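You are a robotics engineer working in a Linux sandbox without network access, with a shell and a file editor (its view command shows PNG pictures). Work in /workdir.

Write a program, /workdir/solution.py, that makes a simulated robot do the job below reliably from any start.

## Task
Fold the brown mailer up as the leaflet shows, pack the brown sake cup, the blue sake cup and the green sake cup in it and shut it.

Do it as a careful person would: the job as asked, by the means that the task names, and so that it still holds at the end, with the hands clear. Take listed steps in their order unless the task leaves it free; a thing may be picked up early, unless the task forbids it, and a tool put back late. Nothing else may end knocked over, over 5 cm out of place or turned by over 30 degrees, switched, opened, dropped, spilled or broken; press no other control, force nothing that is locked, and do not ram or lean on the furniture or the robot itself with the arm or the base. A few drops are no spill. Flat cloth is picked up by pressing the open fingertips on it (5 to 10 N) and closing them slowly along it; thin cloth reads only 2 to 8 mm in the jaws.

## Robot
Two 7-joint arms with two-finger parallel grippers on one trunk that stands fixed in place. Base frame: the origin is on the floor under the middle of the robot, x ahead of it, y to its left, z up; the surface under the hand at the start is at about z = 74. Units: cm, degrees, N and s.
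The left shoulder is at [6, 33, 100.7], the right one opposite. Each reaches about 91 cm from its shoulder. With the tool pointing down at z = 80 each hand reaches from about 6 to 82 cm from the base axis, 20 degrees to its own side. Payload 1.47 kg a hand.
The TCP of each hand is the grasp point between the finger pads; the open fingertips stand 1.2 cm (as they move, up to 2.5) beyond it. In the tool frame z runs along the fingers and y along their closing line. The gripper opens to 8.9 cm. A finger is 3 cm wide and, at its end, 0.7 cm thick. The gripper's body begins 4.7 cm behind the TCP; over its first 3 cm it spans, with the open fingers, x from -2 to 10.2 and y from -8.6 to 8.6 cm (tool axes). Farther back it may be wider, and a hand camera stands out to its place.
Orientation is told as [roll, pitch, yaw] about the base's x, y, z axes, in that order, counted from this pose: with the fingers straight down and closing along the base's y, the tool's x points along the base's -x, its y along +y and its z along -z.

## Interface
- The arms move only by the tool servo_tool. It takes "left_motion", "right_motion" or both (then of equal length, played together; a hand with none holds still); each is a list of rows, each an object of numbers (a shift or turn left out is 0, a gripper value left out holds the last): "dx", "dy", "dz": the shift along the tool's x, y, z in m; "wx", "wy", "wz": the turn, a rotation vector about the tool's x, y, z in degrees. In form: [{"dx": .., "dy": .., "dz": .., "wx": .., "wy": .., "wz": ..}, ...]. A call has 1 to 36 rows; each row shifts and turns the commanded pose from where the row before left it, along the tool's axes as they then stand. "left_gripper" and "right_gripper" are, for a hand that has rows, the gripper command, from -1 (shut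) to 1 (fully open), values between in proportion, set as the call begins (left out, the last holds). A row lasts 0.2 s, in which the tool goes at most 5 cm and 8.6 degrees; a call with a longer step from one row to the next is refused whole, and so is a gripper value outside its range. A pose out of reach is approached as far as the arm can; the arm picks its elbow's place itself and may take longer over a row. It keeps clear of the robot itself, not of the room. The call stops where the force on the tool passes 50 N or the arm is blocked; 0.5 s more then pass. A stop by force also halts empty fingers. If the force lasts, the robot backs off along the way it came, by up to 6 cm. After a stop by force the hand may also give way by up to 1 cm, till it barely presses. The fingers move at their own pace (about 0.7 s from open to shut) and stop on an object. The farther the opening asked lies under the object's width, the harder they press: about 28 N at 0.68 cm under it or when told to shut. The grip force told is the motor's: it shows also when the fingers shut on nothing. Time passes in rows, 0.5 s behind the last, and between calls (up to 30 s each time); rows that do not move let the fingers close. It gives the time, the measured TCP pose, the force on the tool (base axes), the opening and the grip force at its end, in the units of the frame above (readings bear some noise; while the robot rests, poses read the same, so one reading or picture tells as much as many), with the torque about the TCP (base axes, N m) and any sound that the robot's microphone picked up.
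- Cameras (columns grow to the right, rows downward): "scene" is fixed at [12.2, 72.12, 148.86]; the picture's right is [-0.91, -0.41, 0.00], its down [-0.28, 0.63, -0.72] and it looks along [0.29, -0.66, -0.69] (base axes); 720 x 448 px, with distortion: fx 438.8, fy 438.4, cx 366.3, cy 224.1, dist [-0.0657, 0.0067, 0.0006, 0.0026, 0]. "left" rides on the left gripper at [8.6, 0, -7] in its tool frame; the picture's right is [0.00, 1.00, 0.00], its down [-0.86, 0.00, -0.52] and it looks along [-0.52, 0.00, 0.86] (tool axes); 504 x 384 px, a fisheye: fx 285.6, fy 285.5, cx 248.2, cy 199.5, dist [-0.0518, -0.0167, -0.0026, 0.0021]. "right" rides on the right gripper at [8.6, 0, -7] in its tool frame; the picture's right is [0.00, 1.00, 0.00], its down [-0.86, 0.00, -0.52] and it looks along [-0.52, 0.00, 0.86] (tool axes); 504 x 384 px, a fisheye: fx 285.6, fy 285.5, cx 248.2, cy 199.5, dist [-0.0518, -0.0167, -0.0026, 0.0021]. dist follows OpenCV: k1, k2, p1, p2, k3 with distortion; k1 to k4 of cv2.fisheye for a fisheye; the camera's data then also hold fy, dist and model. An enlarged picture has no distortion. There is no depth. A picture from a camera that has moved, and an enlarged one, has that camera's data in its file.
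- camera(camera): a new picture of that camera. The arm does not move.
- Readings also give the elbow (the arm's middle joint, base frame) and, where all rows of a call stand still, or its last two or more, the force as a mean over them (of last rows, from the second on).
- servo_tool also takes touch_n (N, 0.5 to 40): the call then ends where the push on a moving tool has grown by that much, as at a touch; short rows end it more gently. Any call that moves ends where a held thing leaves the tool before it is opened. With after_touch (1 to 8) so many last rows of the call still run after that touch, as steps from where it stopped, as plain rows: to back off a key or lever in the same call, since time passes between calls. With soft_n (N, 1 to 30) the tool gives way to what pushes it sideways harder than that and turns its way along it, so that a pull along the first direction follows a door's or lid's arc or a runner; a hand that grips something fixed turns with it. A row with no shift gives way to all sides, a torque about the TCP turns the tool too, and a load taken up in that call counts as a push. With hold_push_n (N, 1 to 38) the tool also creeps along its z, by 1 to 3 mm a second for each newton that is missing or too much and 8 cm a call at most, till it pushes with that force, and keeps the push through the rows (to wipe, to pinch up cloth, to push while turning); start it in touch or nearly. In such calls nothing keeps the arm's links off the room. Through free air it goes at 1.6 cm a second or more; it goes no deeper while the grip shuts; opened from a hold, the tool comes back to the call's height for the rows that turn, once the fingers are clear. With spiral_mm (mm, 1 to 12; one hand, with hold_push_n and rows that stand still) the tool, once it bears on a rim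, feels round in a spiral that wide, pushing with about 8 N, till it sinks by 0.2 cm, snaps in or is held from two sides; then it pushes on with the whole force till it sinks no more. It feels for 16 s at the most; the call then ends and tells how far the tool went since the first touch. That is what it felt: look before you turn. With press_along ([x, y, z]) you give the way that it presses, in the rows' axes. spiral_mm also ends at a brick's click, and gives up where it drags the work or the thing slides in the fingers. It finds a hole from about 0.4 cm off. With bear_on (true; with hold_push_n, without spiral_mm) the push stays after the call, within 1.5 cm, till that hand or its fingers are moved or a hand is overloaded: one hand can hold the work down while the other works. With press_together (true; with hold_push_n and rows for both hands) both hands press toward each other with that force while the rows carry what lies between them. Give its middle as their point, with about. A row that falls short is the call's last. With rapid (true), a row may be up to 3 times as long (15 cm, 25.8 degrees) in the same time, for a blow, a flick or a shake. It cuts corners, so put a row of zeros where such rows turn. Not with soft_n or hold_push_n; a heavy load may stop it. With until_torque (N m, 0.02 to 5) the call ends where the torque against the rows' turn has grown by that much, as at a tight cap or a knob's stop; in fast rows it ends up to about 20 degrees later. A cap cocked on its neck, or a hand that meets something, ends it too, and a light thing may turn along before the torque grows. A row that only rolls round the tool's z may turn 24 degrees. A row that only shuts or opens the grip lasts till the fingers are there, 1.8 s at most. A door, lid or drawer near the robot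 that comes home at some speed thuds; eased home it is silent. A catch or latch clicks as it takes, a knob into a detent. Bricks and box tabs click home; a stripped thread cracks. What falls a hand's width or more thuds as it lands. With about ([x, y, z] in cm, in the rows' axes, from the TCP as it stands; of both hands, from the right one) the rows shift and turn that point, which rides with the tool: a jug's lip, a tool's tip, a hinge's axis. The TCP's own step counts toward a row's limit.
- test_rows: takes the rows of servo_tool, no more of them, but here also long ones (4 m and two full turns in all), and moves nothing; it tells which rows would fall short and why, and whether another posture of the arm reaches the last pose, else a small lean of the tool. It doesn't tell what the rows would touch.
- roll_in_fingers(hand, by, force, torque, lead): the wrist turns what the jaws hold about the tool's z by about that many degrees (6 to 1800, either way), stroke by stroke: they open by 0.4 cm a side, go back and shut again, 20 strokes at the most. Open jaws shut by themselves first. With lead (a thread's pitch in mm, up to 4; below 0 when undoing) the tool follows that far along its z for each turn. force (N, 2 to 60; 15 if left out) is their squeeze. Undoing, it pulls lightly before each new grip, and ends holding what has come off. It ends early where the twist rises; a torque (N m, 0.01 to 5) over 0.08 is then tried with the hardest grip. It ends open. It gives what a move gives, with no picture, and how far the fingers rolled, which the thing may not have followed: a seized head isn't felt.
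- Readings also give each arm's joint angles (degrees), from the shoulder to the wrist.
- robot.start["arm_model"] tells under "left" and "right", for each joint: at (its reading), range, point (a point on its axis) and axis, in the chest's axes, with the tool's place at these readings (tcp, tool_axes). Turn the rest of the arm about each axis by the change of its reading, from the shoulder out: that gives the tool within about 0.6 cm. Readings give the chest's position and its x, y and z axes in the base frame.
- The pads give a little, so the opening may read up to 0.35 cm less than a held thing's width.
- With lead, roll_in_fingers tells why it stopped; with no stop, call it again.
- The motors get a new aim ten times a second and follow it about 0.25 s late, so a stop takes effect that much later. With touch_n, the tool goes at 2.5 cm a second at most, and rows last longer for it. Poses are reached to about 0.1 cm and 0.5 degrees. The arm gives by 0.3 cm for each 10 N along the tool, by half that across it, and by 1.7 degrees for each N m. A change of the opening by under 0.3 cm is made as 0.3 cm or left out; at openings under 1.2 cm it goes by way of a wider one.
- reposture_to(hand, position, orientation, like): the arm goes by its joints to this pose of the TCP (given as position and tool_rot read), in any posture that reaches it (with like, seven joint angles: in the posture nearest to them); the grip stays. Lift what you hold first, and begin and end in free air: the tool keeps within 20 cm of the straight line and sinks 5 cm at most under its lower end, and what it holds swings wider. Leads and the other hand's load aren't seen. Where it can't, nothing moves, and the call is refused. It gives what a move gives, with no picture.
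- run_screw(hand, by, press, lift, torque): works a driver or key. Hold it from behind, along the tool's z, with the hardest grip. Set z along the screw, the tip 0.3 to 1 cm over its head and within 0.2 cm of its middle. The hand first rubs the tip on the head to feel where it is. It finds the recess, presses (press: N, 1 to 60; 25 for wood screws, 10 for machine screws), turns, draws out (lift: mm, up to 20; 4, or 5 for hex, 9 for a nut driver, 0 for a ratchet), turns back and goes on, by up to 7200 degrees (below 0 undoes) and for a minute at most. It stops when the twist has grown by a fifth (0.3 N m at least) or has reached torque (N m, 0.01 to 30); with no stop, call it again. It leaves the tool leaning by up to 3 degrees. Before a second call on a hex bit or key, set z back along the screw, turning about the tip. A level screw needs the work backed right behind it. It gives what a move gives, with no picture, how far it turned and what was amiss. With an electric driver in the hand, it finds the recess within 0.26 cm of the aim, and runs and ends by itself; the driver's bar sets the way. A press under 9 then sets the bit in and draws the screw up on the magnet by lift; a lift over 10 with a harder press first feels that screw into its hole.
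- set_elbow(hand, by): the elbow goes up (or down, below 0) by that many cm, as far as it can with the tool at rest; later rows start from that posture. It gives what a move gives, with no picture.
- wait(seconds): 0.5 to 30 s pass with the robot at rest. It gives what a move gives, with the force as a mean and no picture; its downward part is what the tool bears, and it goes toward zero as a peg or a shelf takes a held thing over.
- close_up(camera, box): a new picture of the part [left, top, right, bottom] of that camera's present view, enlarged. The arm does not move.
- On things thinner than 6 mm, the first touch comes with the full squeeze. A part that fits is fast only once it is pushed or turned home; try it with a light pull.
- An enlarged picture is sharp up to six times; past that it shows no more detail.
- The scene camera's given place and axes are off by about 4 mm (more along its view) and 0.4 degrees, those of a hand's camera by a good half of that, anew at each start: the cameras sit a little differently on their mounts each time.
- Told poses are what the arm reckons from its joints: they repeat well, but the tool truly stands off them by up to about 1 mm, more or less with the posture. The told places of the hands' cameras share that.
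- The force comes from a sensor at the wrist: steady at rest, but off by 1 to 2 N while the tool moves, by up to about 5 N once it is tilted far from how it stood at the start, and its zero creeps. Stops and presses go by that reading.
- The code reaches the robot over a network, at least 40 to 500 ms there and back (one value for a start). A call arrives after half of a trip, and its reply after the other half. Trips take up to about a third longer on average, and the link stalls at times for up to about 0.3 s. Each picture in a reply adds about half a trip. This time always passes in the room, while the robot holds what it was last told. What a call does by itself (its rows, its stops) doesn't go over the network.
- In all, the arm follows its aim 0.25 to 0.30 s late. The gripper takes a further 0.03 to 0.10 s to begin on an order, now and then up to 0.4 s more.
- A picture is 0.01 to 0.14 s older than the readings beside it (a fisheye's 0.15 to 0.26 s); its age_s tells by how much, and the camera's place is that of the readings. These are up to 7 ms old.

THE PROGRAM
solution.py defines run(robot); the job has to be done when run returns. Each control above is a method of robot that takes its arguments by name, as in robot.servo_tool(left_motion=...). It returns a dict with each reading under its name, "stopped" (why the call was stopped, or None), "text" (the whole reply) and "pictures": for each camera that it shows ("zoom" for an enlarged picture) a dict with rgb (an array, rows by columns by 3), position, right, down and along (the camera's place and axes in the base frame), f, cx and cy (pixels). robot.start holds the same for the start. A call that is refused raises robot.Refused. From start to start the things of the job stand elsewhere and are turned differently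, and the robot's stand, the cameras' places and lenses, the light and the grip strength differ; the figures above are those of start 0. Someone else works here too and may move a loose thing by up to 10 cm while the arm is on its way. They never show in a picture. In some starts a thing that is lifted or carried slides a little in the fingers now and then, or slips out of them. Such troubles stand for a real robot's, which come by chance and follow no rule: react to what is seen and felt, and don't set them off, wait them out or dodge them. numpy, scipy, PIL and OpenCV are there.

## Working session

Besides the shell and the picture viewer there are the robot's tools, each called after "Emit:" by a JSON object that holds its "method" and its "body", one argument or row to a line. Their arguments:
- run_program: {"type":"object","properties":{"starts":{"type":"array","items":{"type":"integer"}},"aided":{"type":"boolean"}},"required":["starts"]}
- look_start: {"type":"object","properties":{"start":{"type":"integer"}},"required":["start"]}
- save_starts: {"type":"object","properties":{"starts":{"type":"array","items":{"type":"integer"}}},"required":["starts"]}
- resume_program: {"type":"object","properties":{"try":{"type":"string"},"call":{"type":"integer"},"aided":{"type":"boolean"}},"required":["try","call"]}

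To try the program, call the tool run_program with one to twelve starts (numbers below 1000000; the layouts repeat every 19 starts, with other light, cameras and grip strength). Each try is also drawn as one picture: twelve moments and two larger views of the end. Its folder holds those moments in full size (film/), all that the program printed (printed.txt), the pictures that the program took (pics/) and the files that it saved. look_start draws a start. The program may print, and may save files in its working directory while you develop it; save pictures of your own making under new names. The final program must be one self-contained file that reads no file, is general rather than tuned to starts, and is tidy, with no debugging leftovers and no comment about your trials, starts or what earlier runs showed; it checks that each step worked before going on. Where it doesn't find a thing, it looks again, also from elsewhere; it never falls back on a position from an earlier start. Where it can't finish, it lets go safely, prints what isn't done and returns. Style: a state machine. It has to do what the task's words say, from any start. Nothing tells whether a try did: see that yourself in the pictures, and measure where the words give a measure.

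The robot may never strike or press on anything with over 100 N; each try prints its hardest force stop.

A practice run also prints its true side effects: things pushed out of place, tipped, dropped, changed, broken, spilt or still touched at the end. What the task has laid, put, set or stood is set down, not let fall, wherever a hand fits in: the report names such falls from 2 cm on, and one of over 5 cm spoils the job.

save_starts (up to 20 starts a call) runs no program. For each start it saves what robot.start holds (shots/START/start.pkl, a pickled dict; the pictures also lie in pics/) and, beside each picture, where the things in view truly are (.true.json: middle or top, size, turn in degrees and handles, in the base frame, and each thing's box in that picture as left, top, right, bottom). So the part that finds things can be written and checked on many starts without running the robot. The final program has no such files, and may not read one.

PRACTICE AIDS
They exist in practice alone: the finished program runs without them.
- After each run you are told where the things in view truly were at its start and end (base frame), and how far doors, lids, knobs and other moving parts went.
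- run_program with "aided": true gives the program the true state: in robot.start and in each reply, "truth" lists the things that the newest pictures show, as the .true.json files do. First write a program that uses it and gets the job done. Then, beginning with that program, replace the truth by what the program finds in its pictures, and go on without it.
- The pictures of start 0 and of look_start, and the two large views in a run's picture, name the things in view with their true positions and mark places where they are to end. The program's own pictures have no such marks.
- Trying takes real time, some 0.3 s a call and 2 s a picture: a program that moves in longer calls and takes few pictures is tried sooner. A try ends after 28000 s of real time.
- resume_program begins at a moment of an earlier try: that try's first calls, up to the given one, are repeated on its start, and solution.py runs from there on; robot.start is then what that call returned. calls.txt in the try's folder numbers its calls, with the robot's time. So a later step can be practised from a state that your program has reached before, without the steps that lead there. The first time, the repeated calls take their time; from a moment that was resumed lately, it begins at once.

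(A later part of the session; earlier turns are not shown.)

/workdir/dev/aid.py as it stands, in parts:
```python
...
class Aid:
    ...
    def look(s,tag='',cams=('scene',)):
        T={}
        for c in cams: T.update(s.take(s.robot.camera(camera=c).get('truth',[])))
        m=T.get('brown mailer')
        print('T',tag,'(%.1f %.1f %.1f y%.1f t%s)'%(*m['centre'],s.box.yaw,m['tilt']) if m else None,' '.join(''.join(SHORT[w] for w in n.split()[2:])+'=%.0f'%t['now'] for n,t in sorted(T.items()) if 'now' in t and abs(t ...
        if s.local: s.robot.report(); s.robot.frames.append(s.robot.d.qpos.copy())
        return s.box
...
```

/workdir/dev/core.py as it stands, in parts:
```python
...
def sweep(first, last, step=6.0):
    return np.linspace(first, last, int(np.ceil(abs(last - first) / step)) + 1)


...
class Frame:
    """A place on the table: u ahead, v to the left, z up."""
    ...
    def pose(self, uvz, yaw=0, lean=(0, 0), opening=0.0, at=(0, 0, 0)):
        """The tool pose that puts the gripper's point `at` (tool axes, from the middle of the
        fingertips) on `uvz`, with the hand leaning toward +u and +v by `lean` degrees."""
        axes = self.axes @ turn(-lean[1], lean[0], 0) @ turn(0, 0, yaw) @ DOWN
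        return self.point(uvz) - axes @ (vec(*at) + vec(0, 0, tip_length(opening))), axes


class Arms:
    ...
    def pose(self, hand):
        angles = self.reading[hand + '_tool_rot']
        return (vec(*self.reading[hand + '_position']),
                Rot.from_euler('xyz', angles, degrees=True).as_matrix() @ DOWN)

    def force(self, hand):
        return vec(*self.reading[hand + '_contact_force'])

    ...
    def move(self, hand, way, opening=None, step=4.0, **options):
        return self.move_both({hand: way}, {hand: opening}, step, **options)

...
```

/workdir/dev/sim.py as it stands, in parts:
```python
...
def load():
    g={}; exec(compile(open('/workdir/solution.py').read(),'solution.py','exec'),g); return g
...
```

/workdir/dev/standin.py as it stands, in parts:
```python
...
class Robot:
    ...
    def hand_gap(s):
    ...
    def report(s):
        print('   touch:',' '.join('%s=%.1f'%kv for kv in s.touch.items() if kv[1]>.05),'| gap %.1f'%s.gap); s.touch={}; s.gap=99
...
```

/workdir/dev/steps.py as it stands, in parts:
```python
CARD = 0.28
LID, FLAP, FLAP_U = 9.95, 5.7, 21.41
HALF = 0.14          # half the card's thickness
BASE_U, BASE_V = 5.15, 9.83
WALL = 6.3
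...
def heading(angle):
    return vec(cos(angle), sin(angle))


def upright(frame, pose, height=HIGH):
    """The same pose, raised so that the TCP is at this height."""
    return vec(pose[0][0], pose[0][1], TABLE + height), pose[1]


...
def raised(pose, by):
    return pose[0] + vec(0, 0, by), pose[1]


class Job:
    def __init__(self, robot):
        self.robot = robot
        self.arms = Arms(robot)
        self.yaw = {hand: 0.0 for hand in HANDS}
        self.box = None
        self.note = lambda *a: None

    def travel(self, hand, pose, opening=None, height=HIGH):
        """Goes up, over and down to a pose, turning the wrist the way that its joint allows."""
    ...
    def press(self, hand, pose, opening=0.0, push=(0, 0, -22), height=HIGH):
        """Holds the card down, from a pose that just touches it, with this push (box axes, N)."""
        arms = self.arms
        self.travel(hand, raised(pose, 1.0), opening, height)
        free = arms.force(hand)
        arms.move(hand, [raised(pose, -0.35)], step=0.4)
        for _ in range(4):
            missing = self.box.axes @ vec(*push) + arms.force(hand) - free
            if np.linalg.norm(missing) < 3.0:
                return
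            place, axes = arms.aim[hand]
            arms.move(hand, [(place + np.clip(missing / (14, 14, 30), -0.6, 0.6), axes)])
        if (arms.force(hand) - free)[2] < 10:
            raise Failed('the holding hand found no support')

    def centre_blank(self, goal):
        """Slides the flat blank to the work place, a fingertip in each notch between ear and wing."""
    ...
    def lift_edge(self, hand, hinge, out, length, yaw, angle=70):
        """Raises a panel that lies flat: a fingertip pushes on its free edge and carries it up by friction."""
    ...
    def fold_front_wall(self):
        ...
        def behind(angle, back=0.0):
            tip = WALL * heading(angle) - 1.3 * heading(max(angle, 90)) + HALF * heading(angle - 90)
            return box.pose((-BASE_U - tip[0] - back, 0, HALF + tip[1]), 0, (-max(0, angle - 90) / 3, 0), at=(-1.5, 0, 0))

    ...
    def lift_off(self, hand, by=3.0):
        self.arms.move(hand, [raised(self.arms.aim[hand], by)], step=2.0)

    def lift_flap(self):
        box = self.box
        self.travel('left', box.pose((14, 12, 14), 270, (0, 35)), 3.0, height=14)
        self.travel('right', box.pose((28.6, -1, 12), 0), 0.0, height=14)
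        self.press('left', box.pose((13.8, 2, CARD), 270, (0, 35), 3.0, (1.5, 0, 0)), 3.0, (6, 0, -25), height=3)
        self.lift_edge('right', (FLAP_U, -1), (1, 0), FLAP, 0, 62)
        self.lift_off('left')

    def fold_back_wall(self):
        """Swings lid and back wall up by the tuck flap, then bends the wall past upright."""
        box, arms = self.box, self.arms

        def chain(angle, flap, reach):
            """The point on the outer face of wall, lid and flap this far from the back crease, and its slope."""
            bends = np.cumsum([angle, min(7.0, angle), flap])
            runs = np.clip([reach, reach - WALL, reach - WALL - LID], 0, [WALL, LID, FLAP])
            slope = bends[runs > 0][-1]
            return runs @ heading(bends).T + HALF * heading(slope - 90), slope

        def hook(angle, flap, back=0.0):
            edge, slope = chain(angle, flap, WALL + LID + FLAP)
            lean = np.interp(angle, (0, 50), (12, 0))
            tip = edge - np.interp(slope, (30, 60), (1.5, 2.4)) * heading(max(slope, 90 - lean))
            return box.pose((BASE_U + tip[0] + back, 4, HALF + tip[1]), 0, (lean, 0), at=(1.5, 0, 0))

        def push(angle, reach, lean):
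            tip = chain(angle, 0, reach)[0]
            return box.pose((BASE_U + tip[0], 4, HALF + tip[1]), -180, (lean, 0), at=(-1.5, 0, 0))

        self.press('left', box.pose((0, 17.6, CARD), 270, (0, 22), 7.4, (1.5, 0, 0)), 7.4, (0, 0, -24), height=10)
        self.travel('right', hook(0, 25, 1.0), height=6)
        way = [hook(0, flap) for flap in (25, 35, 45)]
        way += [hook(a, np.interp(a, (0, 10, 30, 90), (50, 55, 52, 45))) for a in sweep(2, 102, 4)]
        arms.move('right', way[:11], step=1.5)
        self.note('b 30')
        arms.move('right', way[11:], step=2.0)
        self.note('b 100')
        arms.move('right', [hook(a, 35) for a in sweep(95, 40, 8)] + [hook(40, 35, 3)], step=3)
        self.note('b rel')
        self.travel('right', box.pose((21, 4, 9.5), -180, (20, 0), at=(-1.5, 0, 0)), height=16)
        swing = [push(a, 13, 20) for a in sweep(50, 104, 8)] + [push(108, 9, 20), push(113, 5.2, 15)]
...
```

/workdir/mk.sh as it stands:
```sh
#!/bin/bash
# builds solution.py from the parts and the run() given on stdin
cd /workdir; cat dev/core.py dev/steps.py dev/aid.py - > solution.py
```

```bash
cd /workdir && cat dev/standin.py && cat runs/020_start0/printed.txt && cat runs/020_start0/calls.txt | tail -60 | cut -c1-200
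```

```text
"""Rough local stand-in (own measurements) used to check clearances of the manoeuvres."""
import numpy as np, mujoco, cv2, pickle, copy
from scipy.spatial.transform import Rotation as Rot
R0=np.array([[-1,0,0],[0,1,0],[0,0,-1.]])
T=0.14
def f(*a): return ' '.join('%.6g'%(x/100) for x in np.ravel(a))
class B:
    meshes=[]; creases={}
def slab(name,poly,o,rgba='.75 .55 .35 1'):
    P=np.array(poly,float)-o; V=[(x,y,z) for x,y in P for z in (-T,T)]
    B.meshes.append(f'<mesh name="{name}" vertex="{f(V)}"/>')
    lo,hi=P.min(0),P.max(0)
    if len(P)==4 and abs(cv2.contourArea(P.astype('f4'))-np.prod(hi-lo))<.01:
        return f'<geom name="{name}" class="card" type="box" pos="{f((lo+hi)/2,[])} 0" size="{f((hi-lo)/2)} {f(T)}" rgba="{rgba}"/>' if False else f'<geom name="{name}" class="card" type="box" pos="{f(*((lo+hi)/2),0)}" size="{f(*((hi-lo)/2),T)}" rgba="{rgba}"/>'
    return f'<geom name="{name}" class="card" type="mesh" mesh="{name}" rgba="{rgba}"/>'
def rect(u0,u1,v0,v1): return [(u0,v0),(u1,v0),(u1,v1),(u0,v1)]
def panel(name,o,po,axis,length,poly,kids='',rgba='.75 .55 .35 1'):
    o=np.array(o,float); B.creases[name]=length; k=0.0095*length*57.3/100
    return f'<body name="{name}" pos="{f(*(o-po),0)}"><joint name="{name}" axis="{axis}" range="-100 178" stiffness="{k}" frictionloss="{k*8.5/57.3}" damping="{k*.04}" armature="2e-5"/>{slab(name,poly,o,rgba)}{kids}</body>'
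def blank():
    s=slab('base',rect(-5.15,5.15,-9.83,9.83),np.zeros(2))
    for n,su in (('f',-1),('b',1)):
        o=np.array([su*5.15,0]); kids=''
        for m,sv in (('L',1),('R',-1)):
            poly=[(su*a,sv*b) for a,b in [(5.45,9.5),(11.25,9.5),(11.15,11.8),(9.6,14.25),(5.85,14.25),(5.45,13.85)]]
            kids+=panel(m+n+'e',(su*8,sv*9.5),o,f'{sv} 0 0',5.8,poly,rgba='.85 .5 .3 1')
        if n=='b':
            lo=np.array([11.46,0]); k2=panel('tuck',(21.41,0),lo,'0 -1 0',16.5,[(21.41,-8.25),(24.9,-8.25),(26.45,-7.6),(27.1,-6.05),(27.1,6.05),(26.45,7.6),(24.9,8.25),(21.41,8.25)],rgba='.8 .7 .35 1')
            for m,sv in (('L',1),('R',-1)):
                poly=[(a,sv*b) for a,b in [(11.75,8.7),(20.8,8.7),(18.9,14.1),(15.95,14.1),(14.36,13.0),(12.96,11.7),(11.96,10.2)]]
                k2+=panel(m+'lidw',(16,sv*8.7),lo,f'{sv} 0 0',9.05,poly,rgba='.8 .45 .4 1')
            kids+=panel('lid',lo,o,'0 -1 0',17.4,rect(11.46,21.41,-8.7,8.7),k2,rgba='.7 .6 .45 1')
        s+=panel(n,o,np.zeros(2),f'0 {-su} 0',19,rect(*sorted((su*5.15,su*11.45)),-9.5,9.5),kids)
    for m,sv in (('L',1),('R',-1)):
        o1,o2,o3=[np.array([0,sv*v]) for v in (9.83,16.14,16.83)]
        i=panel(m+'in',o3,o2,f'{sv} 0 0',9.8,[(-4.9,sv*16.83),(4.9,sv*16.83),(4.65,sv*22.95),(-4.65,sv*22.95)],rgba='.6 .6 .35 1')
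        t=panel(m+'top',o2,o1,f'{sv} 0 0',9.9,rect(-4.95,4.95,*sorted((sv*16.14,sv*16.83))),i)
        s+=panel(m+'out',o1,np.zeros(2),f'{sv} 0 0',10.6,rect(-5.3,5.3,*sorted((sv*9.83,sv*16.14))),t,rgba='.65 .5 .3 1')
    return s
def box(n,x,y,z,c='.2 .2 .22 1',cl='hand'):
    lo=np.array([x[0],y[0],z[0]]);hi=np.array([x[1],y[1],z[1]])
    return f'<geom name="{n}" class="{cl}" type="box" pos="{f((lo+hi)/2)}" size="{f(abs(hi-lo)/2)}" rgba="{c}"/>'
def hull(n,V,c='.2 .2 .22 1'):
    B.meshes.append(f'<mesh name="{n}" vertex="{f(V)}"/>'); return f'<geom name="{n}" class="hand" type="mesh" mesh="{n}" rgba="{c}"/>'
def tiplen(o): y=o/2-.9; return np.sqrt(5.5**2-y*y)-3.0
def hand(h):
    W='.9 .9 .95 1'
    s=hull(h+'.body',[(x,y,-4.7) for x in(-2.1,2.85) for y in(-4.9,4.9)]+[(x,y,-13.5) for x in(-3.75,3.75) for y in(-4.9,4.9)],W)
    s+=f'<geom name="{h}.wrist" class="hand" type="cylinder" fromto="{f(0,0,-13.5,0,0,-33)}" size=".045" rgba="{W}"/>'
    s+=box(h+'.dark',(-5.75,-3.25),(-1.5,1.5),(-11.9,-7.9))+box(h+'.cam',(7.9,10.5),(-1.3,1.3),(-10.2,-7))
    s+=f'<geom name="{h}.strut" class="hand" type="capsule" fromto="{f(9,0,-9.5,3.5,0,-13)}" size=".005" rgba=".2 .2 .2 1"/>'
    for n,g in (('p',1),('m',-1)):
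        s+=f'<body name="{h}{n}" gravcomp="1"><inertial pos="0 0 0" mass=".1" diaginertia="1e-4 1e-4 1e-4"/><joint name="{h}{n}y" type="slide" axis="0 {g} 0" armature=".5"/><joint name="{h}{n}z" type="slide" axis="0 0 1" armature=".5"/>'
        s+=box(f'{h}.pad{n}',(-1.5,1.5),(0,g*.7),(-1.37,2.43),'.3 .3 .6 1','pad')+box(f'{h}.rib{n}',(-.8,.8),(g*.7,g*1.4),(-1.37,1.53))
        s+=hull(f'{h}.link{n}',[(x,g*y,z) for x in(-.8,.8) for y,z in[(.5,-1.37),(1.4,-1.0),(2.0,-2.07),(3.3,-3.4),(3.1,-4.3),(.6,-2.6)]])
        s+=box(f'{h}.knuckle{n}',(-1.4,1.4),(g*2.0,g*4.7),(-5.5,-3.3))+'</body>'
    return f'<body name="{h}" gravcomp="1"><freejoint name="{h}"/><inertial pos="0 0 0" mass="3" diaginertia=".03 .03 .03"/>{s}</body>'
def xml(ctr,yaw,cups):
    B.meshes=[]; b=blank(); H=hand('l')+hand('r'); eq=''
    ys=np.linspace(0,8.9,30); c=np.polyfit(ys/200,(tiplen(ys)-2.43)/100,4)[::-1]
    for h in 'lr':
        eq+=f'<joint joint1="{h}my" joint2="{h}py" solref=".003 1" solimp=".999 .999 .001"/>'
        for n in 'pm': eq+=f'<joint joint1="{h}{n}z" joint2="{h}{n}y" polycoef="{" ".join(map(str,c))}" solref=".003 1" solimp=".999 .999 .001"/>'
    C=''.join(f'<body name="{n}" pos="{f(x,y,76.8)}"><freejoint/><geom name="{n}" type="cylinder" size="{f(d/2,1.9)}" mass=".03" rgba="{c}"/></body>' for n,x,y,d,c in cups)
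    return f'''<mujoco><option timestep=".001" cone="elliptic" impratio="5" integrator="implicitfast"><flag multiccd="enable"/></option>
<default><geom solref=".003 1" solimp=".98 .995 .0005" friction=".5 .005 .0001"/><joint solreffriction=".003 1" solimpfriction=".999 .999 .001"/>
<default class="card"><geom density="165" friction=".45"/></default><default class="hand"><geom friction=".45"/></default><default class="pad"><geom friction=".5"/></default></default>
<asset>{''.join(B.meshes)}</asset><worldbody><geom name="table" type="box" pos=".7 0 .72" size=".505 .8 .02" rgba=".5 .52 .5 1"/>
<geom name="board" type="box" pos=".39 -.21 .7445" size=".13 .055 .0045" rgba=".7 .5 .3 1"/>
<body name="base" pos="{f(*ctr,74.14)}" euler="0 0 {yaw}"><freejoint name="base"/>{b}</body>{H}{C}</worldbody><equality>{eq}</equality></mujoco>'''
NAMES={'f':'front wall','b':'back wall','lid':'lid','tuck':'tuck flap'}
for m,M in (('L','left'),('R','right')):
    NAMES.update({m+'fe':M+' front ear',m+'be':M+' back ear',m+'lidw':M+' lid wing',m+'out':M+' outer wall',m+'top':M+' wall top',m+'in':M+' inner wall'})
class Robot:
    class Refused(Exception): pass
    def __init__(s,ctr=(35,17),yaw=0,preset={},stiff=1.0):
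        s.stiff=stiff
        cups=[('brown',47.5,-21,4.4,'.4 .2 .1 1'),('blue',39,-21,4.0,'.1 .2 .7 1'),('green',30.5,-21,3.6,'.3 .6 .3 1')]
        s.m=m=mujoco.MjModel.from_xml_string(xml(ctr,yaw,cups)); s.d=d=mujoco.MjData(m)
        s.cr=list(B.creases); s.q=np.array([m.joint(n).qposadr[0] for n in s.cr]); s.peak=np.zeros(len(s.cr)); s.dmg=s.peak.copy(); s.jn=[m.joint(n).id for n in s.cr]; s.dof=m.jnt_dofadr[s.jn]; s.len=np.array([B.creases[n]*(1 if n in('f','b','lid','tuck') else .8) for n in s.cr])
        s.cmd={'l':(np.array([45,25,105.]),R0.copy()),'r':(np.array([40,-22,107.]),R0.copy())}; s.g={'l':1.,'r':1.}; s.gp={'l':4.45,'r':4.45}
        for h in 'lr':
            a=m.joint(h).qposadr[0]; d.qpos[a:a+3]=s.cmd[h][0]/100; d.qpos[a+3:a+7]=np.roll(Rot.from_matrix(R0).as_quat(),1)
            for n in 'pm': d.joint(h+n+'y').qpos=.0445; d.joint(h+n+'z').qpos=(tiplen(8.9)-2.43)/100
        for n,a in preset.items():
            i=s.cr.index(n); d.qpos[s.q[i]]=np.radians(a); p=(abs(a)+11)/.62; s.dmg[i]=p; m.qpos_spring[s.q[i]]=np.radians(a-.15*(p-abs(a))*np.sign(a))
        s.F={h:np.zeros(3) for h in 'lr'}; s.fg={h:0 for h in 'lr'}; s.touch={}; s.frames=[]; s.film=None; s.latched=set(); s.gap=99
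        s.gname=[m.geom(i).name for i in range(m.ngeom)]
        s.hg={h:[i for i,n in enumerate(s.gname) if n.startswith(h+'.')] for h in 'lr'}
        s.ix={h:(m.body(h).id,m.joint(h).dofadr[0],m.joint(h+'py').qposadr[0],m.joint(h+'py').dofadr[0]) for h in 'lr'}
        mujoco.mj_forward(m,d); s.start=s.reply(None)
    def tick(s,aim):
        m,d=s.m,s.d
        for h in 'lr':
            b,a,qy,vy=s.ix[h]; p,R=aim[h]; Q=d.xmat[b].reshape(3,3)
            e=Q.T@(p/100-d.xpos[b]); Fs=Q@(e*[1300,1500,3300]); s.F[h]=-Fs
            E=Q.T@R; w=.5*np.array([E[2,1]-E[1,2],E[0,2]-E[2,0],E[1,0]-E[0,1]])
            d.qfrc_applied[a:a+3]=Fs-150*d.qvel[a:a+3]; d.qfrc_applied[a+3:a+6]=34*w-1.6*d.qvel[a+3:a+6]
            s.gp[h]+=np.clip((s.g[h]+1)/2*4.45-(.35 if s.g[h]<=-1 else 0)-s.gp[h],-.025,.025)
            s.fg[h]=np.clip((s.gp[h]/100-d.qpos[qy])*16000,-56,56); d.qfrc_applied[vy]=s.fg[h]-150*d.qvel[vy]
        mujoco.mj_step(m,d,4)
        th=np.degrees(d.qpos[s.q]); r=np.degrees(m.qpos_spring[s.q]); s.peak=np.maximum(s.peak,th)
        s.dmg=np.maximum(s.dmg,abs(th)); p=np.maximum(s.dmg,14); M=s.len*(1.45-.0038*(p-14))*s.stiff
        st=np.maximum(.62*p-11.,.03*p); k=.76*M/(p-st); fr=.12*M; el=.88*M/k
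        r=np.clip(r,th-el,th+np.maximum(el*.45,np.minimum(el,14)))
        m.qpos_spring[s.q]=np.radians(r); m.jnt_stiffness[s.jn]=k*.573; m.dof_frictionloss[s.dof]=fr/100*np.clip(s.dmg/14,.3,1)
        for n in 'LR':
            i=[s.cr.index(n+k) for k in('out','top','in')]
            if n not in s.latched and abs(th[i[0]]-90)<5 and th[i[1]]+th[i[2]]>176:
                s.latched.add(n); print('   click',n,np.round(th[i]))
            if n in s.latched: m.qpos_spring[s.q[i]]=np.pi/2
    def contacts(s):
        w=np.zeros(6); cur={}
        for i in range(s.d.ncon):
            c=s.d.contact[i]; a,b=s.gname[c.geom1],s.gname[c.geom2]
            if '.' not in a: a,b=b,a
            if '.' not in a or a[:2]==b[:2]: continue
            mujoco.mj_contactForce(s.m,s.d,i,w); cur[a+'|'+b]=cur.get(a+'|'+b,0)+w[0]
        for k,v in cur.items(): s.touch[k]=max(s.touch.get(k,0),v)
    def servo_tool(s,left_motion=None,right_motion=None,left_gripper=None,right_gripper=None,touch_n=None,hold_push_n=None,press_along=(0,0,1),**kw):
        M={h:r for h,r in (('l',left_motion),('r',right_motion)) if r}; stopped=None
        for h,g in (('l',left_gripper),('r',right_gripper)):
            if g is not None: s.g[h]=g
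        F0={h:s.F[h].copy() for h in M}
        for i in range(len(next(iter(M.values())))):
            st={h:(np.array([M[h][i].get(k,0) for k in('dx','dy','dz')])*100,np.array([M[h][i].get(k,0) for k in('wx','wy','wz')])) for h in M}
            assert all(np.linalg.norm(t)<=5.001 and (np.linalg.norm(w)<=8.601 or np.linalg.norm(w[:2])<1e-3) for t,w in st.values()),'row too long'
            n=50 if not touch_n else max(50,int(max(np.linalg.norm(t) for t,w in st.values())/2.5/.004))
            dd={h:(s.cmd[h][1]@t/n,Rot.from_rotvec(w/n,degrees=True).as_matrix()) for h,(t,w) in st.items()}
            for k in range(n):
                for h,(t,Q) in dd.items(): s.cmd[h]=(s.cmd[h][0]+t,s.cmd[h][1]@Q)
                if hold_push_n:
                    for h in M:
                        w=s.cmd[h][1]@np.array(press_along,float); s.cmd[h]=(s.cmd[h][0]+w*.004*.2*(hold_push_n+s.F[h]@w),s.cmd[h][1])
                s.tick(s.cmd)
                if k%10==9:
                    s.contacts(); Fc={h:s.F[h]+150*s.d.qvel[s.ix[h][1]:s.ix[h][1]+3] for h in M}
                    if touch_n and k>15 and any(np.linalg.norm(Fc[h]-F0[h])>touch_n for h in M): stopped='touch'; break
                    if any(np.linalg.norm(Fc[h])>70 for h in M): stopped='force'; break
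            s.gap=min(s.gap,s.hand_gap())
            if s.film is not None: s.film.append(s.d.qpos.copy())
            if stopped: break
        for k in range(80): s.tick(s.cmd)
        return s.reply(stopped)
    def hand_gap(s):
        from scipy.spatial import cKDTree, ConvexHull
        if not hasattr(s,'cloud'):
            s.make_hulls(); s.cloud={}; rng=np.random.default_rng(0)
            for i in s.hg['l']+s.hg['r']:
                P=s.hulls[i][0]; H=ConvexHull(P); tri=P[H.simplices]; A=np.linalg.norm(np.cross(tri[:,1]-tri[:,0],tri[:,2]-tri[:,0]),axis=1)
                k=rng.choice(len(tri),int(A.sum()*5e3)+10,p=A/A.sum()); s.cloud[i]=np.vstack([P,(rng.dirichlet([1,1,1],len(k))[...,None]*tri[k]).sum(1)])
        C={h:np.vstack([s.cloud[i]@s.d.geom_xmat[i].reshape(3,3).T+s.d.geom_xpos[i] for i in s.hg[h]]) for h in 'lr'}
        return min(10,cKDTree(C['l']).query(C['r'],distance_upper_bound=.1)[0].min()*100)
    def make_hulls(s):
        m=s.m
        if not hasattr(s,'hulls'):
            from scipy.spatial import ConvexHull
            s.hulls=[]
            for i in range(m.ngeom):
                z=m.geom_size[i]; t=m.geom_type[i]
                if t==7: k=m.geom_dataid[i]; P=m.mesh_vert[m.mesh_vertadr[k]:m.mesh_vertadr[k]+m.mesh_vertnum[k]].astype(float)
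                elif t==6: P=np.array([[a,b,c] for a in(-1,1) for b in(-1,1) for c in(-1,1)])*z
                else: P=np.array([[z[0]*np.cos(a),z[0]*np.sin(a),c*z[1]] for a in np.arange(12)*np.pi/6 for c in(-1,1)])
                s.hulls.append((P,np.unique(np.round(ConvexHull(P).equations,6),axis=0)))
    def wait(s,seconds):
        for k in range(int(seconds/.004)): s.tick(s.cmd)
        return s.reply(None)
    def camera(s,camera): return s.reply(None)
    def reply(s,stopped):
        d=s.d; r={'stopped':stopped,'time_s':round(d.time,1),'text':'','pictures':{}}
        for h,H in (('l','left'),('r','right')):
            b,a,qy,vy=s.ix[h]
            r.update({H+'_position':list(d.xpos[b]*100),H+'_tool_rot':list(Rot.from_matrix(d.xmat[b].reshape(3,3)@R0.T).as_euler('xyz',degrees=True)),H+'_contact_force':list(s.F[h]),H+'_mean force':list(s.F[h]),H+'_joint angles':[],H+'_opening':round(d.qpos[qy]*200,2),H+'_finger_force':abs(s.fg[h])/2})
        b=d.body('base'); Q=b.xmat.reshape(3,3)
        r['truth']=[dict(name='brown mailer',centre=[round(float(x)*100,2) for x in b.xpos],yaw=round(float(np.degrees(np.arctan2(Q[1,0],Q[0,0])))-90,1),tilt=round(float(np.degrees(np.arccos(min(1,Q[2,2]))))))]
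        r['truth']+=[dict(name='brown mailer '+NAMES[n],now=float(np.degrees(d.qpos[q]))) for n,q in zip(s.cr,s.q)]
        r['truth']+=[dict(name=n+' sake cup',centre=list(d.body(n).xpos*100)) for n in('brown','blue','green')]
        return r
    def report(s):
        print('   touch:',' '.join('%s=%.1f'%kv for kv in s.touch.items() if kv[1]>.05),'| gap %.1f'%s.gap); s.touch={}; s.gap=99
    def render(s,az,el,at,dist=70,W=330,H=270,fov=32,qpos=None):
        m=s.m; d=mujoco.MjData(m); d.qpos[:]=s.d.qpos if qpos is None else qpos; mujoco.mj_kinematics(m,d)
        az,el=np.radians([az,el]); fw=-np.array([np.cos(az)*np.cos(el),np.sin(az)*np.cos(el),np.sin(el)])
        rt=np.cross(fw,[0,0,1]); rt/=np.linalg.norm(rt); dn=np.cross(fw,rt); o=(np.array(at)-fw*dist)/100; fo=W/2/np.tan(np.radians(fov/2))
        img=np.full((H,W,3),.95); Z=np.full((H,W),9.); X,Y=np.meshgrid(np.arange(W)-W/2,np.arange(H)-H/2)
        V=(fw+X[...,None]/fo*rt+Y[...,None]/fo*dn); V/=np.linalg.norm(V,axis=-1,keepdims=True)
        gid=np.full((H,W),-1); N=np.zeros((H,W,3))
        s.make_hulls()
        for i,(P,E) in enumerate(s.hulls):
            Q=d.geom_xmat[i].reshape(3,3); p=d.geom_xpos[i]; w=P@Q.T+p-o; z=w@fw
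            if z.min()<.05: x0,x1,y0,y1=0,W,0,H
            else:
                x=w@rt/z*fo+W/2; y=w@dn/z*fo+H/2; x0,x1,y0,y1=max(0,int(x.min())-1),min(W,int(x.max())+2),max(0,int(y.min())-1),min(H,int(y.max())+2)
            if x0>=x1 or y0>=y1: continue
            n=E[:,:3]@Q.T; dd=E[:,3]+n@(o-p); den=V[y0:y1,x0:x1]@n.T+1e-12; t=-dd/den
            te=np.where(den<0,t,-9); k=te.argmax(-1); te=te.max(-1); tx=np.where(den>0,t,9).min(-1)
            hit=(te<tx)&(te>0)&(te<Z[y0:y1,x0:x1]); Z[y0:y1,x0:x1][hit]=te[hit]; gid[y0:y1,x0:x1][hit]=i; N[y0:y1,x0:x1][hit]=n[k[hit]]
        L=-fw*.6+[0,0,.7]+rt*.4; L/=np.linalg.norm(L)
        img=np.where(gid[...,None]>=0,m.geom_rgba[gid,:3]*(.55+.55*np.clip(N@L,-.3,1))[...,None],.95)
        e=np.zeros((H,W),bool); e[1:]|=gid[1:]!=gid[:-1]; e[:,1:]|=gid[:,1:]!=gid[:,:-1]; img[e]*=.45
        return (np.clip(img,0,1)[...,::-1]*255).astype('u1')
    def sheet(s,name,poses,views,cols=None,**kw):
        c=s.d.body('base').xpos*100+[0,0,8]
        I=[s.render(a,e,c,qpos=q,**kw) for a,e in views for q in poses]; cols=cols or len(poses)
        while len(I)%cols: I.append(I[0]*0)
        cv2.imwrite(name,np.vstack([np.hstack(I[i:i+cols]) for i in range(0,len(I),cols)]))
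   F [ 0.1 -0.1  0. ] t 19.3
T centred (35.2 15.4 74.2 y2.0 t0) 
  l 31.8 [0.88 0.04 0.96] F [ 4.1  0.6 22.8] e1.2/1 o 8.92 
   F [0.  0.  0.2] t 60.3
T f peak (35.2 15.4 74.1 y2.0 t0) f=32
   F [ 0.4  0.  -0.1] t 63.8
T fold_front_wall (34.9 15.5 74.2 y1.0 t0) f=32
  r 70.8 [23.95 -0.96 11.91] F [-0.  -0.3  0.1] e4.7/0 o 0.0 
  r 71.7 [24.21 -1.11 11.99] F [-0.2  0.1  0.2] e4.4/0 o 0.0 
  r 72.6 [24.2  -1.23 11.93] F [0.1 0.2 0.2] e4.4/0 o 0.0 
Traceback (most recent call last):
  File "solution.py", line 380, in run
    step(); j.box=note(step.__name__)
    ~~~~^^
  File "solution.py", line 304, in lift_flap
    self.travel('right', box.pose((28.6, -1, 12), 0), 0.0, height=14)
    ~~~~~~~~~~~^^^^^^^^^^^^^^^^^^^^^^^^^^^^^^^^^^^^^^^^^^^^^^^^^^^^^^
  File "solution.py", line 201, in travel
    self.arms.settle(hand)
    ~~~~~~~~~~~~~~~~^^^^^^
  File "solution.py", line 127, in settle
    raise Failed(f'the {hand} hand does not reach its place')
<run_path>.Failed: the right hand does not reach its place
1 6.4 s servo_tool
2 12.6 s servo_tool
3 14.1 s servo_tool
4 17.6 s servo_tool
5 19.3 s servo_tool
6 19.4 s camera
7 19.7 s camera
8 25.2 s servo_tool
9 28.5 s servo_tool
10 30.0 s servo_tool
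11 30.9 s servo_tool
12 31.8 s servo_tool
13 33.0 s servo_tool
14 35.3 s servo_tool
15 38.2 s servo_tool
16 39.7 s servo_tool
17 40.8 s servo_tool
18 42.1 s servo_tool
19 44.4 s servo_tool
20 47.2 s servo_tool
21 49.4 s servo_tool
22 51.8 s servo_tool
23 53.9 s servo_tool
24 55.4 s servo_tool
25 60.3 s servo_tool
26 60.5 s camera
27 60.7 s camera
28 62.7 s servo_tool
29 63.8 s servo_tool
30 63.9 s camera
31 64.1 s camera
32 67.7 s servo_tool
33 70.8 s servo_tool
34 71.7 s servo_tool
35 72.6 s servo_tool
```

View /workdir/start0/pics/000_scene.png

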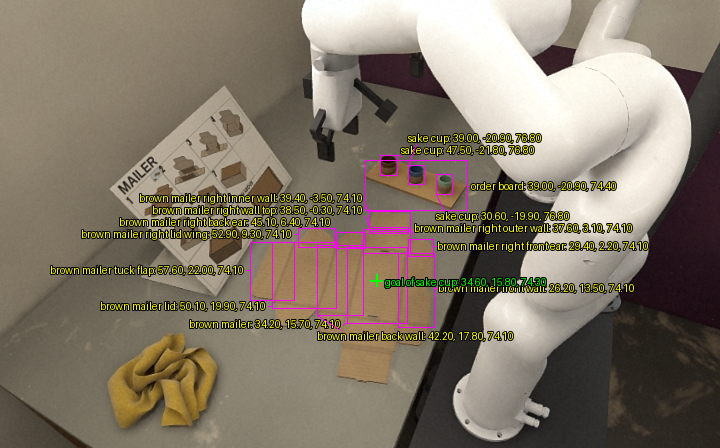

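```bash
cd /workdir && python3 -c "
import pickle,numpy as np
s=pickle.load(open('shots/0/start.pkl','rb'))
m=s['arm_model']
for h in m:
    print(h,{k:v for k,v in m[h].items() if k!='joints'})
    for j in m[h].get('joints',[]): print('  ',j)
"; nproc; free -g | head -2
```

```text
left {'at': [32.21, -6.39, -2.71, 110.61, -0.34, 75.8, -150.34], 'range': [[-175.0, 175.0], [-116.0, 118.0], [-175.0, 175.0], [-3.0, 181.0], [-175.0, 175.0], [-95.0, 178.0], [-175.0, 175.0]], 'point': [[6.0, 33.0, 0.0], [6.0, 33.0, 0.0], [3.24, 34.74, 29.12], [7.78, 32.17, 29.7], [38.33, 14.87, 28.79], [38.33, 14.87, 28.79], [44.94, 11.13, 19.09]], 'axis': [[0.0, 0.0, -1.0], [0.533, 0.8461, 0.0], [0.0942, -0.0593, -0.9938], [0.4926, 0.8702, -0.0053], [-0.8429, 0.4786, 0.2458], [0.4939, 0.8695, 0.0005], [0.0002, -0.0007, 1.0]], 'slides': [False, False, False, False, False, False, False], 'tcp': [44.93, 11.14, 4.11], 'tool_axes': [[-1.0, -0.0011, 0.0002], [-0.0011, 1.0, 0.0007], [-0.0002, 0.0007, -1.0]]}
right {'at': [76.97, -36.72, -43.71, 121.59, -24.47, 87.05, -139.19], 'range': [[-175.0, 175.0], [-116.0, 118.0], [-175.0, 175.0], [-3.0, 181.0], [-175.0, 175.0], [-95.0, 178.0], [-175.0, 175.0]], 'point': [[6.0, -33.0, 0.0], [6.0, -33.0, 0.0], [2.05, -50.07, 23.49], [6.27, -47.92, 25.75], [34.51, -27.73, 31.03], [34.51, -27.73, 31.03], [40.26, -22.77, 21.33]], 'axis': [[0.0, 0.0, 1.0], [-0.9743, 0.2254, 0.0], [-0.1348, -0.5825, 0.8015], [-0.5794, 0.7025, 0.4132], [0.7553, 0.6533, -0.0517], [-0.6542, 0.7563, -0.0006], [0.0002, -0.0006, -1.0]], 'slides': [False, False, False, False, False, False, False], 'tcp': [40.27, -22.77, 6.35], 'tool_axes': [[-1.0, -0.001, -0.0002], [-0.001, 1.0, -0.0006], [0.0002, -0.0006, -1.0]]}
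2
               total        used        free      shared  buff/cache   available
Mem:               3           0           3           0           0           3
```

```bash
cd /workdir && python3 - <<'E'
import re
s=open('dev/standin.py').read()
s=s.replace("            s.gap=min(s.gap,s.hand_gap())\n","""            s.gap=min(s.gap,s.hand_gap())
            for h in M:
                p,Q=s.cmd[h]; S=np.array([6,33 if h=='l' else -33,100.7]); w=p-24.7*Q[:,2]-S; a=w@Q[:,2]
                s.far[h]=max(s.far[h],np.hypot(a,np.sqrt(w@w-a*a)-7.6))
                s.near[h]=min(s.near[h],*(np.hypot(*(p+Q@o-S)[:2])-r for o,r in(((0,0,0),2),((9.2,0,-8.9),2),((0,0,-24),5))))
""")
s=s.replace("s.latched=set(); s.gap=99","s.latched=set(); s.gap=99; s.far=dict(l=0,r=0); s.near=dict(l=99,r=99)")
s=s.replace("'| gap %.1f'%s.gap); s.touch={}; s.gap=99","'| gap %.1f'%s.gap,*['FAR %s %.0f'%kv for kv in s.far.items() if kv[1]>60],*['NEAR %s %.0f'%kv for kv in s.near.items() if kv[1]<21]); s.touch={}; s.gap=99; s.far=dict(l=0,r=0); s.near=dict(l=99,r=99)")
open('dev/standin.py','w').write(s)
s=open('dev/steps.py').read()
s=s.replace("""        self.travel(hand, raised(pose, 1.0), opening, height)
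        free = arms.force(hand)
""","""        self.travel(hand, raised(pose, 1.0), opening, height)
        self.rest[hand] = pose
        free = arms.force(hand)
""")
s=s.replace("        self.box = None\n","        self.rest = {}\n        self.box = None\n")
s=s.replace("self.arms.move(hand, [raised(self.arms.aim[hand], by)], step=2.0)","self.arms.move(hand, [self.rest[hand], raised(self.rest[hand], 0.3), raised(self.rest[hand], by)], step=2.0)")
s=s.replace("(-BASE_U - tip[0] - back, 0, HALF + tip[1])","(-BASE_U - tip[0] - back, 2.8, HALF + tip[1])")
i=s.index("    def lift_flap(self):")
s=s[:i]+'''    def lift_flap(self):
        box = self.box
        self.travel('left', box.pose((28.6, 1, 12), 270), 0.0, height=14)
        self.press('right', box.pose((13.8, -2, CARD), -270, (0, -35), 3.0, (1.5, 0, 0)), 3.0, (6, 0, -25), height=14)
        self.lift_edge('left', (FLAP_U, 1), (1, 0), FLAP, 270, 62)
        self.lift_off('right')

    def fold_back_wall(self):
        """Swings lid and back wall up by the tuck flap, then bends the wall past upright."""
        box, arms = self.box, self.arms

        def chain(angle, flap, reach):
            """The point on the outer face of wall, lid and flap this far from the back crease, and its slope."""
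            bends = np.cumsum([angle, min(7.0, angle), flap])
            runs = np.clip([reach, reach - WALL, reach - WALL - LID], 0, [WALL, LID, FLAP])
            slope = bends[runs > 0][-1]
            return runs @ heading(bends).T + HALF * heading(slope - 90), slope

        def hook(angle, flap, back=0.0):
            edge, slope = chain(angle, flap, WALL + LID + FLAP)
            lean = np.interp(angle, (0, 50), (12, 0))
            tip = edge - np.interp(slope, (30, 60), (1.7, 2.4)) * heading(max(slope, 90 - lean))
            return box.pose((BASE_U + tip[0] + back, -4, HALF + tip[1]), 270, (lean, 0), at=(0, -1.4, 0))

        def push(angle, reach, lean):
            tip = chain(angle, 0, reach)[0]
            return box.pose((BASE_U + tip[0], -4, HALF + tip[1]), 180, (lean, 0), at=(-1.5, 0, 0))

        self.press('right', box.pose((0, -17.6, CARD), -270, (0, -22), 7.4, (1.5, 0, 0)), 7.4, (0, 0, -24), height=10)
        self.travel('left', hook(0, 25, 1.0), height=6)
        way = [hook(0, flap) for flap in (25, 35, 45)]
        way += [hook(a, np.interp(a, (0, 10, 30, 90), (50, 55, 52, 45))) for a in sweep(2, 102, 4)]
        arms.move('left', way[:11], step=1.5)
        self.note('b 30')
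        arms.move('left', way[11:], step=2.0)
        self.note('b 100')
        arms.move('left', [hook(a, 35) for a in sweep(95, 40, 8)] + [hook(40, 35, 3)], step=3)
        self.note('b rel')
        self.travel('left', box.pose((21, -4, 9.5), 180, (20, 0), at=(-1.5, 0, 0)), height=16)
        swing = [push(a, 13, 20) for a in sweep(50, 104, 8)] + [push(108, 9, 20), push(113, 5.2, 15)]
        arms.move('left', swing, step=2.0)
        self.note('b slide')
        arms.move('left', [push(a, 5.2, 10) for a in sweep(118, 141, 4)], step=1.0)
        self.note('b peak')
        arms.move('left', [push(126, 5.2, 10)] + swing[:0:-1], step=3)
        self.lift_off('right')
'''
open('dev/steps.py','w').write(s)
E
cat > dev/run.py <<'E'
def run(robot):
    j=Job(robot); A=j.arms; aid=Aid(robot,A); j.box=aid.box
    C=('right','scene')
    def note(tag): print('   F',np.round(A.force('left'),1),np.round(A.force('right'),1),'t',A.reading['time_s']); return aid.look(tag,C)
    j.note=note
    j.centre_blank(Frame(35,16,0)); j.box=note('centred')
    for step in (j.fold_front_wall,j.lift_flap,j.fold_back_wall):
        step(); j.box=note(step.__name__)
E
./mk.sh < dev/run.py; python3 -c "
import numpy as np,sys; sys.path.insert(0,'dev'); import sim
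g=sim.load(); b=g['Frame'](0,0,0); print(b.pose((0,0,0),270)[1].round(1))"
time python3 -c "import sys; sys.path.insert(0,'dev'); import sim; sim.go(ctr=(34,16),yaw=10,cols=5,views=((-110,15),),sheet=dict(fov=50))"
```

```text
[[ 0.  1.  0.]
 [ 1. -0.  0.]
 [ 0.  0. -1.]]
   F [-0. -0. -0.] [ 0.  0. -0.] t 15.8
T centred (35.3 15.9 74.1 y0.8 t0) 
   touch: l.padp|table=16.8 l.padm|table=11.9 l.padp|Llidw=0.8 r.padp|table=11.8 r.padm|table=5.6 r.padp|Rbe=0.5 | gap 10.0
   F [ 1.5  0.  21.3] [-4.7 -0.2  6. ] t 49.6
T f peak (35.4 15.9 74.1 y0.6 t0) f=135 Lfe=-4 Rfe=-4
   touch: l.padp|base=12.1 l.padm|base=12.1 r.padp|table=8.8 r.padm|table=8.9 r.padp|f=5.4 r.padm|f=6.8 | gap 2.1
   F [ 0.1  0.  -0.1] [ 0.  0. -0.] t 52.2
T fold_front_wall (35.4 15.9 74.1 y0.6 t0) f=72
   touch: l.padp|base=10.7 l.padm|base=10.6 r.padp|f=1.5 r.padm|f=4.8 | gap 2.1
  r 63.1 [13.8  -0.7   1.13] F [-6.1 -3.6 21.5] e1.0/0 o 3.01 
  r 63.6 [13.82 -0.7   1.14] F [-5.7  0.6 22.1] e1.2/0 o 3.02 
  r 64.1 [13.84 -0.7   1.14] F [-5.7 -0.7 25. ] e1.3/0 o 3.02 
  l 96.7 [25.09  1.    3.04] F [ 3.6  0.  -0.8] e1.2/0 o -0.0 
   F [-0.  0.  0.] [ 0.  -0.1 -0.1] t 101.3
T lift_flap (35.2 15.8 74.1 y0.9 t0) f=69 tuck=38
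   touch: r.padp|lid=11.5 r.padm|lid=16.4 l.padm|table=18.4 l.padm|tuck=12.4 l.ribm|tuck=13.8 | gap 2.7
   F [ 1.9  0.4 -0.2] [-0.3  0.6 21. ] t 109.3
T b 30 (35.0 15.9 74.2 y1.5 t0) b=23 f=69 lid=13 tuck=54
   touch: r.padp|Rin=13.9 r.padm|Rin=13.9 l.ribm|tuck=2.1 | gap 4.4
   F [ 0.7 -1.   1.9] [-0.3  1.  20.8] t 113.2
T b 100 (34.8 15.9 74.1 y2.1 t0) b=90 f=68 lid=14 tuck=62
   touch: l.ribm|tuck=2.0 r.padp|Rin=12.5 r.padm|Rin=13.7 l.padm|tuck=3.1 | gap 10.0
   F [-0.1 -0.   0. ] [-0.2  1.  20.8] t 115.5
T b rel (34.8 15.9 74.1 y2.1 t0) b=39 f=68 tuck=39
   touch: l.padm|tuck=1.9 r.padp|Rin=12.7 r.padm|Rin=12.8 l.ribm|tuck=2.1 | gap 10.0
   F [2.1 0.2 2.2] [-0.3  1.  20.8] t 121.6
T b slide (34.6 15.9 74.1 y2.5 t0) b=107 f=68 lid=2 tuck=37
   touch: r.padp|Rin=12.8 r.padm|Rin=12.8 l.padp|tuck=1.7 l.padp|lid=4.6 l.padp|b=5.6 | gap 6.0
   F [ 3.7 -0.3  6.3] [-0.3  1.  20.8] t 123.3
T b peak (34.6 15.9 74.1 y2.6 t0) b=134 f=68 Lbe=-3 Rbe=-3 tuck=37
   touch: l.padp|b=6.7 r.padp|Rin=12.6 r.padm|Rin=12.5 | gap 5.4
   F [0. 0. 0.] [ 0.  -0.1 -0. ] t 127.1
T fold_back_wall (34.5 15.9 74.1 y2.9 t0) b=68 f=68 tuck=36
   touch: l.padp|b=5.3 r.padp|Rin=12.5 r.padm|Rin=13.3 l.padp|lid=3.4 | gap 5.4
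real	0m23.980s
user	0m22.577s
sys	0m0.108s
```

```bash
cd /workdir && cat > /tmp/r.py <<'E'
def run(robot):
    j=Job(robot); A=j.arms; aid=Aid(robot,A); j.box=aid.box
    old=A.log
    def log(w):
        old(w)
        if 'left' in w and A.reading['time_s']>8: print('      tuck %.0f lid %.0f'%tuple(np.degrees(robot.d.joint(n).qpos[0]) for n in('tuck','lid')),end=''); robot.report()
    aid.verbose=True; A.log=log
    j.lift_flap()
E
./mk.sh < /tmp/r.py; python3 -c "import sys; sys.path.insert(0,'dev'); import sim; sim.go(ctr=(35,16),yaw=0,preset={'f':72},views=None)" | grep -v '^  r' | sed 's/r.pad[pm]|lid=[0-9.]*//g'
```

```text
  l 4.3 [28.6  1.  12. ] F [-0.  0.  0.] e0.0/0 o -0.0 
  l 14.2 [29.01  1.    0.6 ] F [-0.  0.  0.] e0.0/0 o -0.0 
      tuck 0 lid 0   touch:   | gap 4.5
  l 16.2 [27.83  1.    0.  ] F [9.  0.  1.4] e0.6/0 o -0.0 
      tuck 0 lid 0   touch:   l.padm|table=16.8 l.padm|tuck=10.6 | gap 3.3
  l 18.7 [27.46  1.02  2.02] F [10.9  0.2  0.4] e0.2/0 o -0.0 
      tuck 19 lid 0   touch: l.padm|table=2.0   l.padm|tuck=12.3 | gap 3.2
  l 19.8 [27.74  1.01  0.75] F [4.9 0.2 0. ] e0.4/0 o -0.0 
      tuck 5 lid 0   touch:   l.padm|tuck=14.9 | gap 3.5
  l 20.5 [29.4   1.    0.73] F [-0.1  0.   0. ] e0.7/0 o -0.0 
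      tuck 2 lid 0   touch:   l.padm|tuck=2.1 | gap 3.7
  l 21.4 [29.02  1.    0.6 ] F [ 0. -0.  0.] e0.0/0 o -0.0 
      tuck 2 lid 0   touch:   | gap 4.4
  l 23.4 [27.78  1.    0.  ] F [8.3 0.  1.4] e0.6/0 o -0.0 
      tuck 2 lid 0   touch:   l.padm|table=7.8 l.padm|tuck=7.6 | gap 3.1
  l 25.9 [27.39  1.01  1.99] F [ 9.   0.1 -0.6] e0.2/0 o -0.0 
      tuck 22 lid 0   touch: l.padm|table=1.5   l.padm|tuck=10.5 | gap 3.1
  l 27.6 [26.87  1.    3.06] F [ 6.8  0.1 -0.3] e0.5/0 o -0.0 
      tuck 33 lid 0   touch:   l.padm|tuck=9.6 | gap 3.5
  l 29.3 [24.8  1.   5. ] F [ 0. -0. -0.] e0.4/0 o -0.0 
      tuck 20 lid 0   touch:   l.padm|tuck=7.1 | gap 3.7
  l 30.6 [29.55  0.99  4.98] F [-0.1  0.   0. ] e0.5/0 o -0.0 
      tuck 20 lid 0   touch:   | gap 3.9
  l 31.8 [29.02  1.    0.6 ] F [ 0. -0.  0.] e0.0/0 o -0.0 
      tuck 20 lid 0   touch:   | gap 4.3
  l 33.7 [28.07  1.    0.07] F [12.8  0.1  3.8] e0.9/0 o -0.0 
      tuck 21 lid 0   touch:   l.padm|table=17.0 l.ribm|tuck=13.0 | gap 3.4
  l 36.2 [26.32  1.    2.1 ] F [7.4 0.  3.2] e0.9/0 o -0.0 
      tuck 52 lid 0   touch:   l.ribm|tuck=13.9 | gap 3.0
  l 37.3 [26.9  1.   0.8] F [5.1 0.  1.5] e0.2/0 o -0.0 
      tuck 44 lid 0   touch:   l.ribm|tuck=7.2 | gap 2.7
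  l 38.2 [29.52  1.    0.76] F [-0.1  0.  -0. ] e0.5/0 o -0.0 
      tuck 22 lid 0   touch:   l.ribm|tuck=3.2 | gap 2.9
  l 39.2 [29.02  1.    0.6 ] F [ 0. -0.  0.] e0.0/0 o -0.0 
      tuck 22 lid 0   touch:   | gap 4.3
  l 41.1 [27.96  1.    0.06] F [11.1  0.1  3.3] e0.8/0 o -0.0 
      tuck 23 lid 0   touch:   l.padm|table=17.0 l.ribm|tuck=11.3 | gap 3.3
  l 43.6 [26.36  1.    2.03] F [ 5.5 -0.   1. ] e0.9/0 o -0.0 
      tuck 51 lid 0   touch:   l.ribm|tuck=11.4 | gap 3.0
  l 45.3 [25.13  1.    3.04] F [ 3.6  0.  -0.8] e1.2/0 o -0.0 
      tuck 66 lid 0   touch:   l.ribm|tuck=7.1 | gap 2.9
  l 47.0 [23.5   1.    4.98] F [ 3.2  0.  -0.5] e0.0/0 o -0.0 
      tuck 76 lid 0   touch:   l.ribm|tuck=3.6 l.padm|tuck=2.8 | gap 3.0
  l 48.8 [29.76  1.    4.99] F [-0.1  0.   0. ] e0.2/0 o -0.0 
      tuck 38 lid 0   touch:   l.padm|tuck=2.3 | gap 3.5
```

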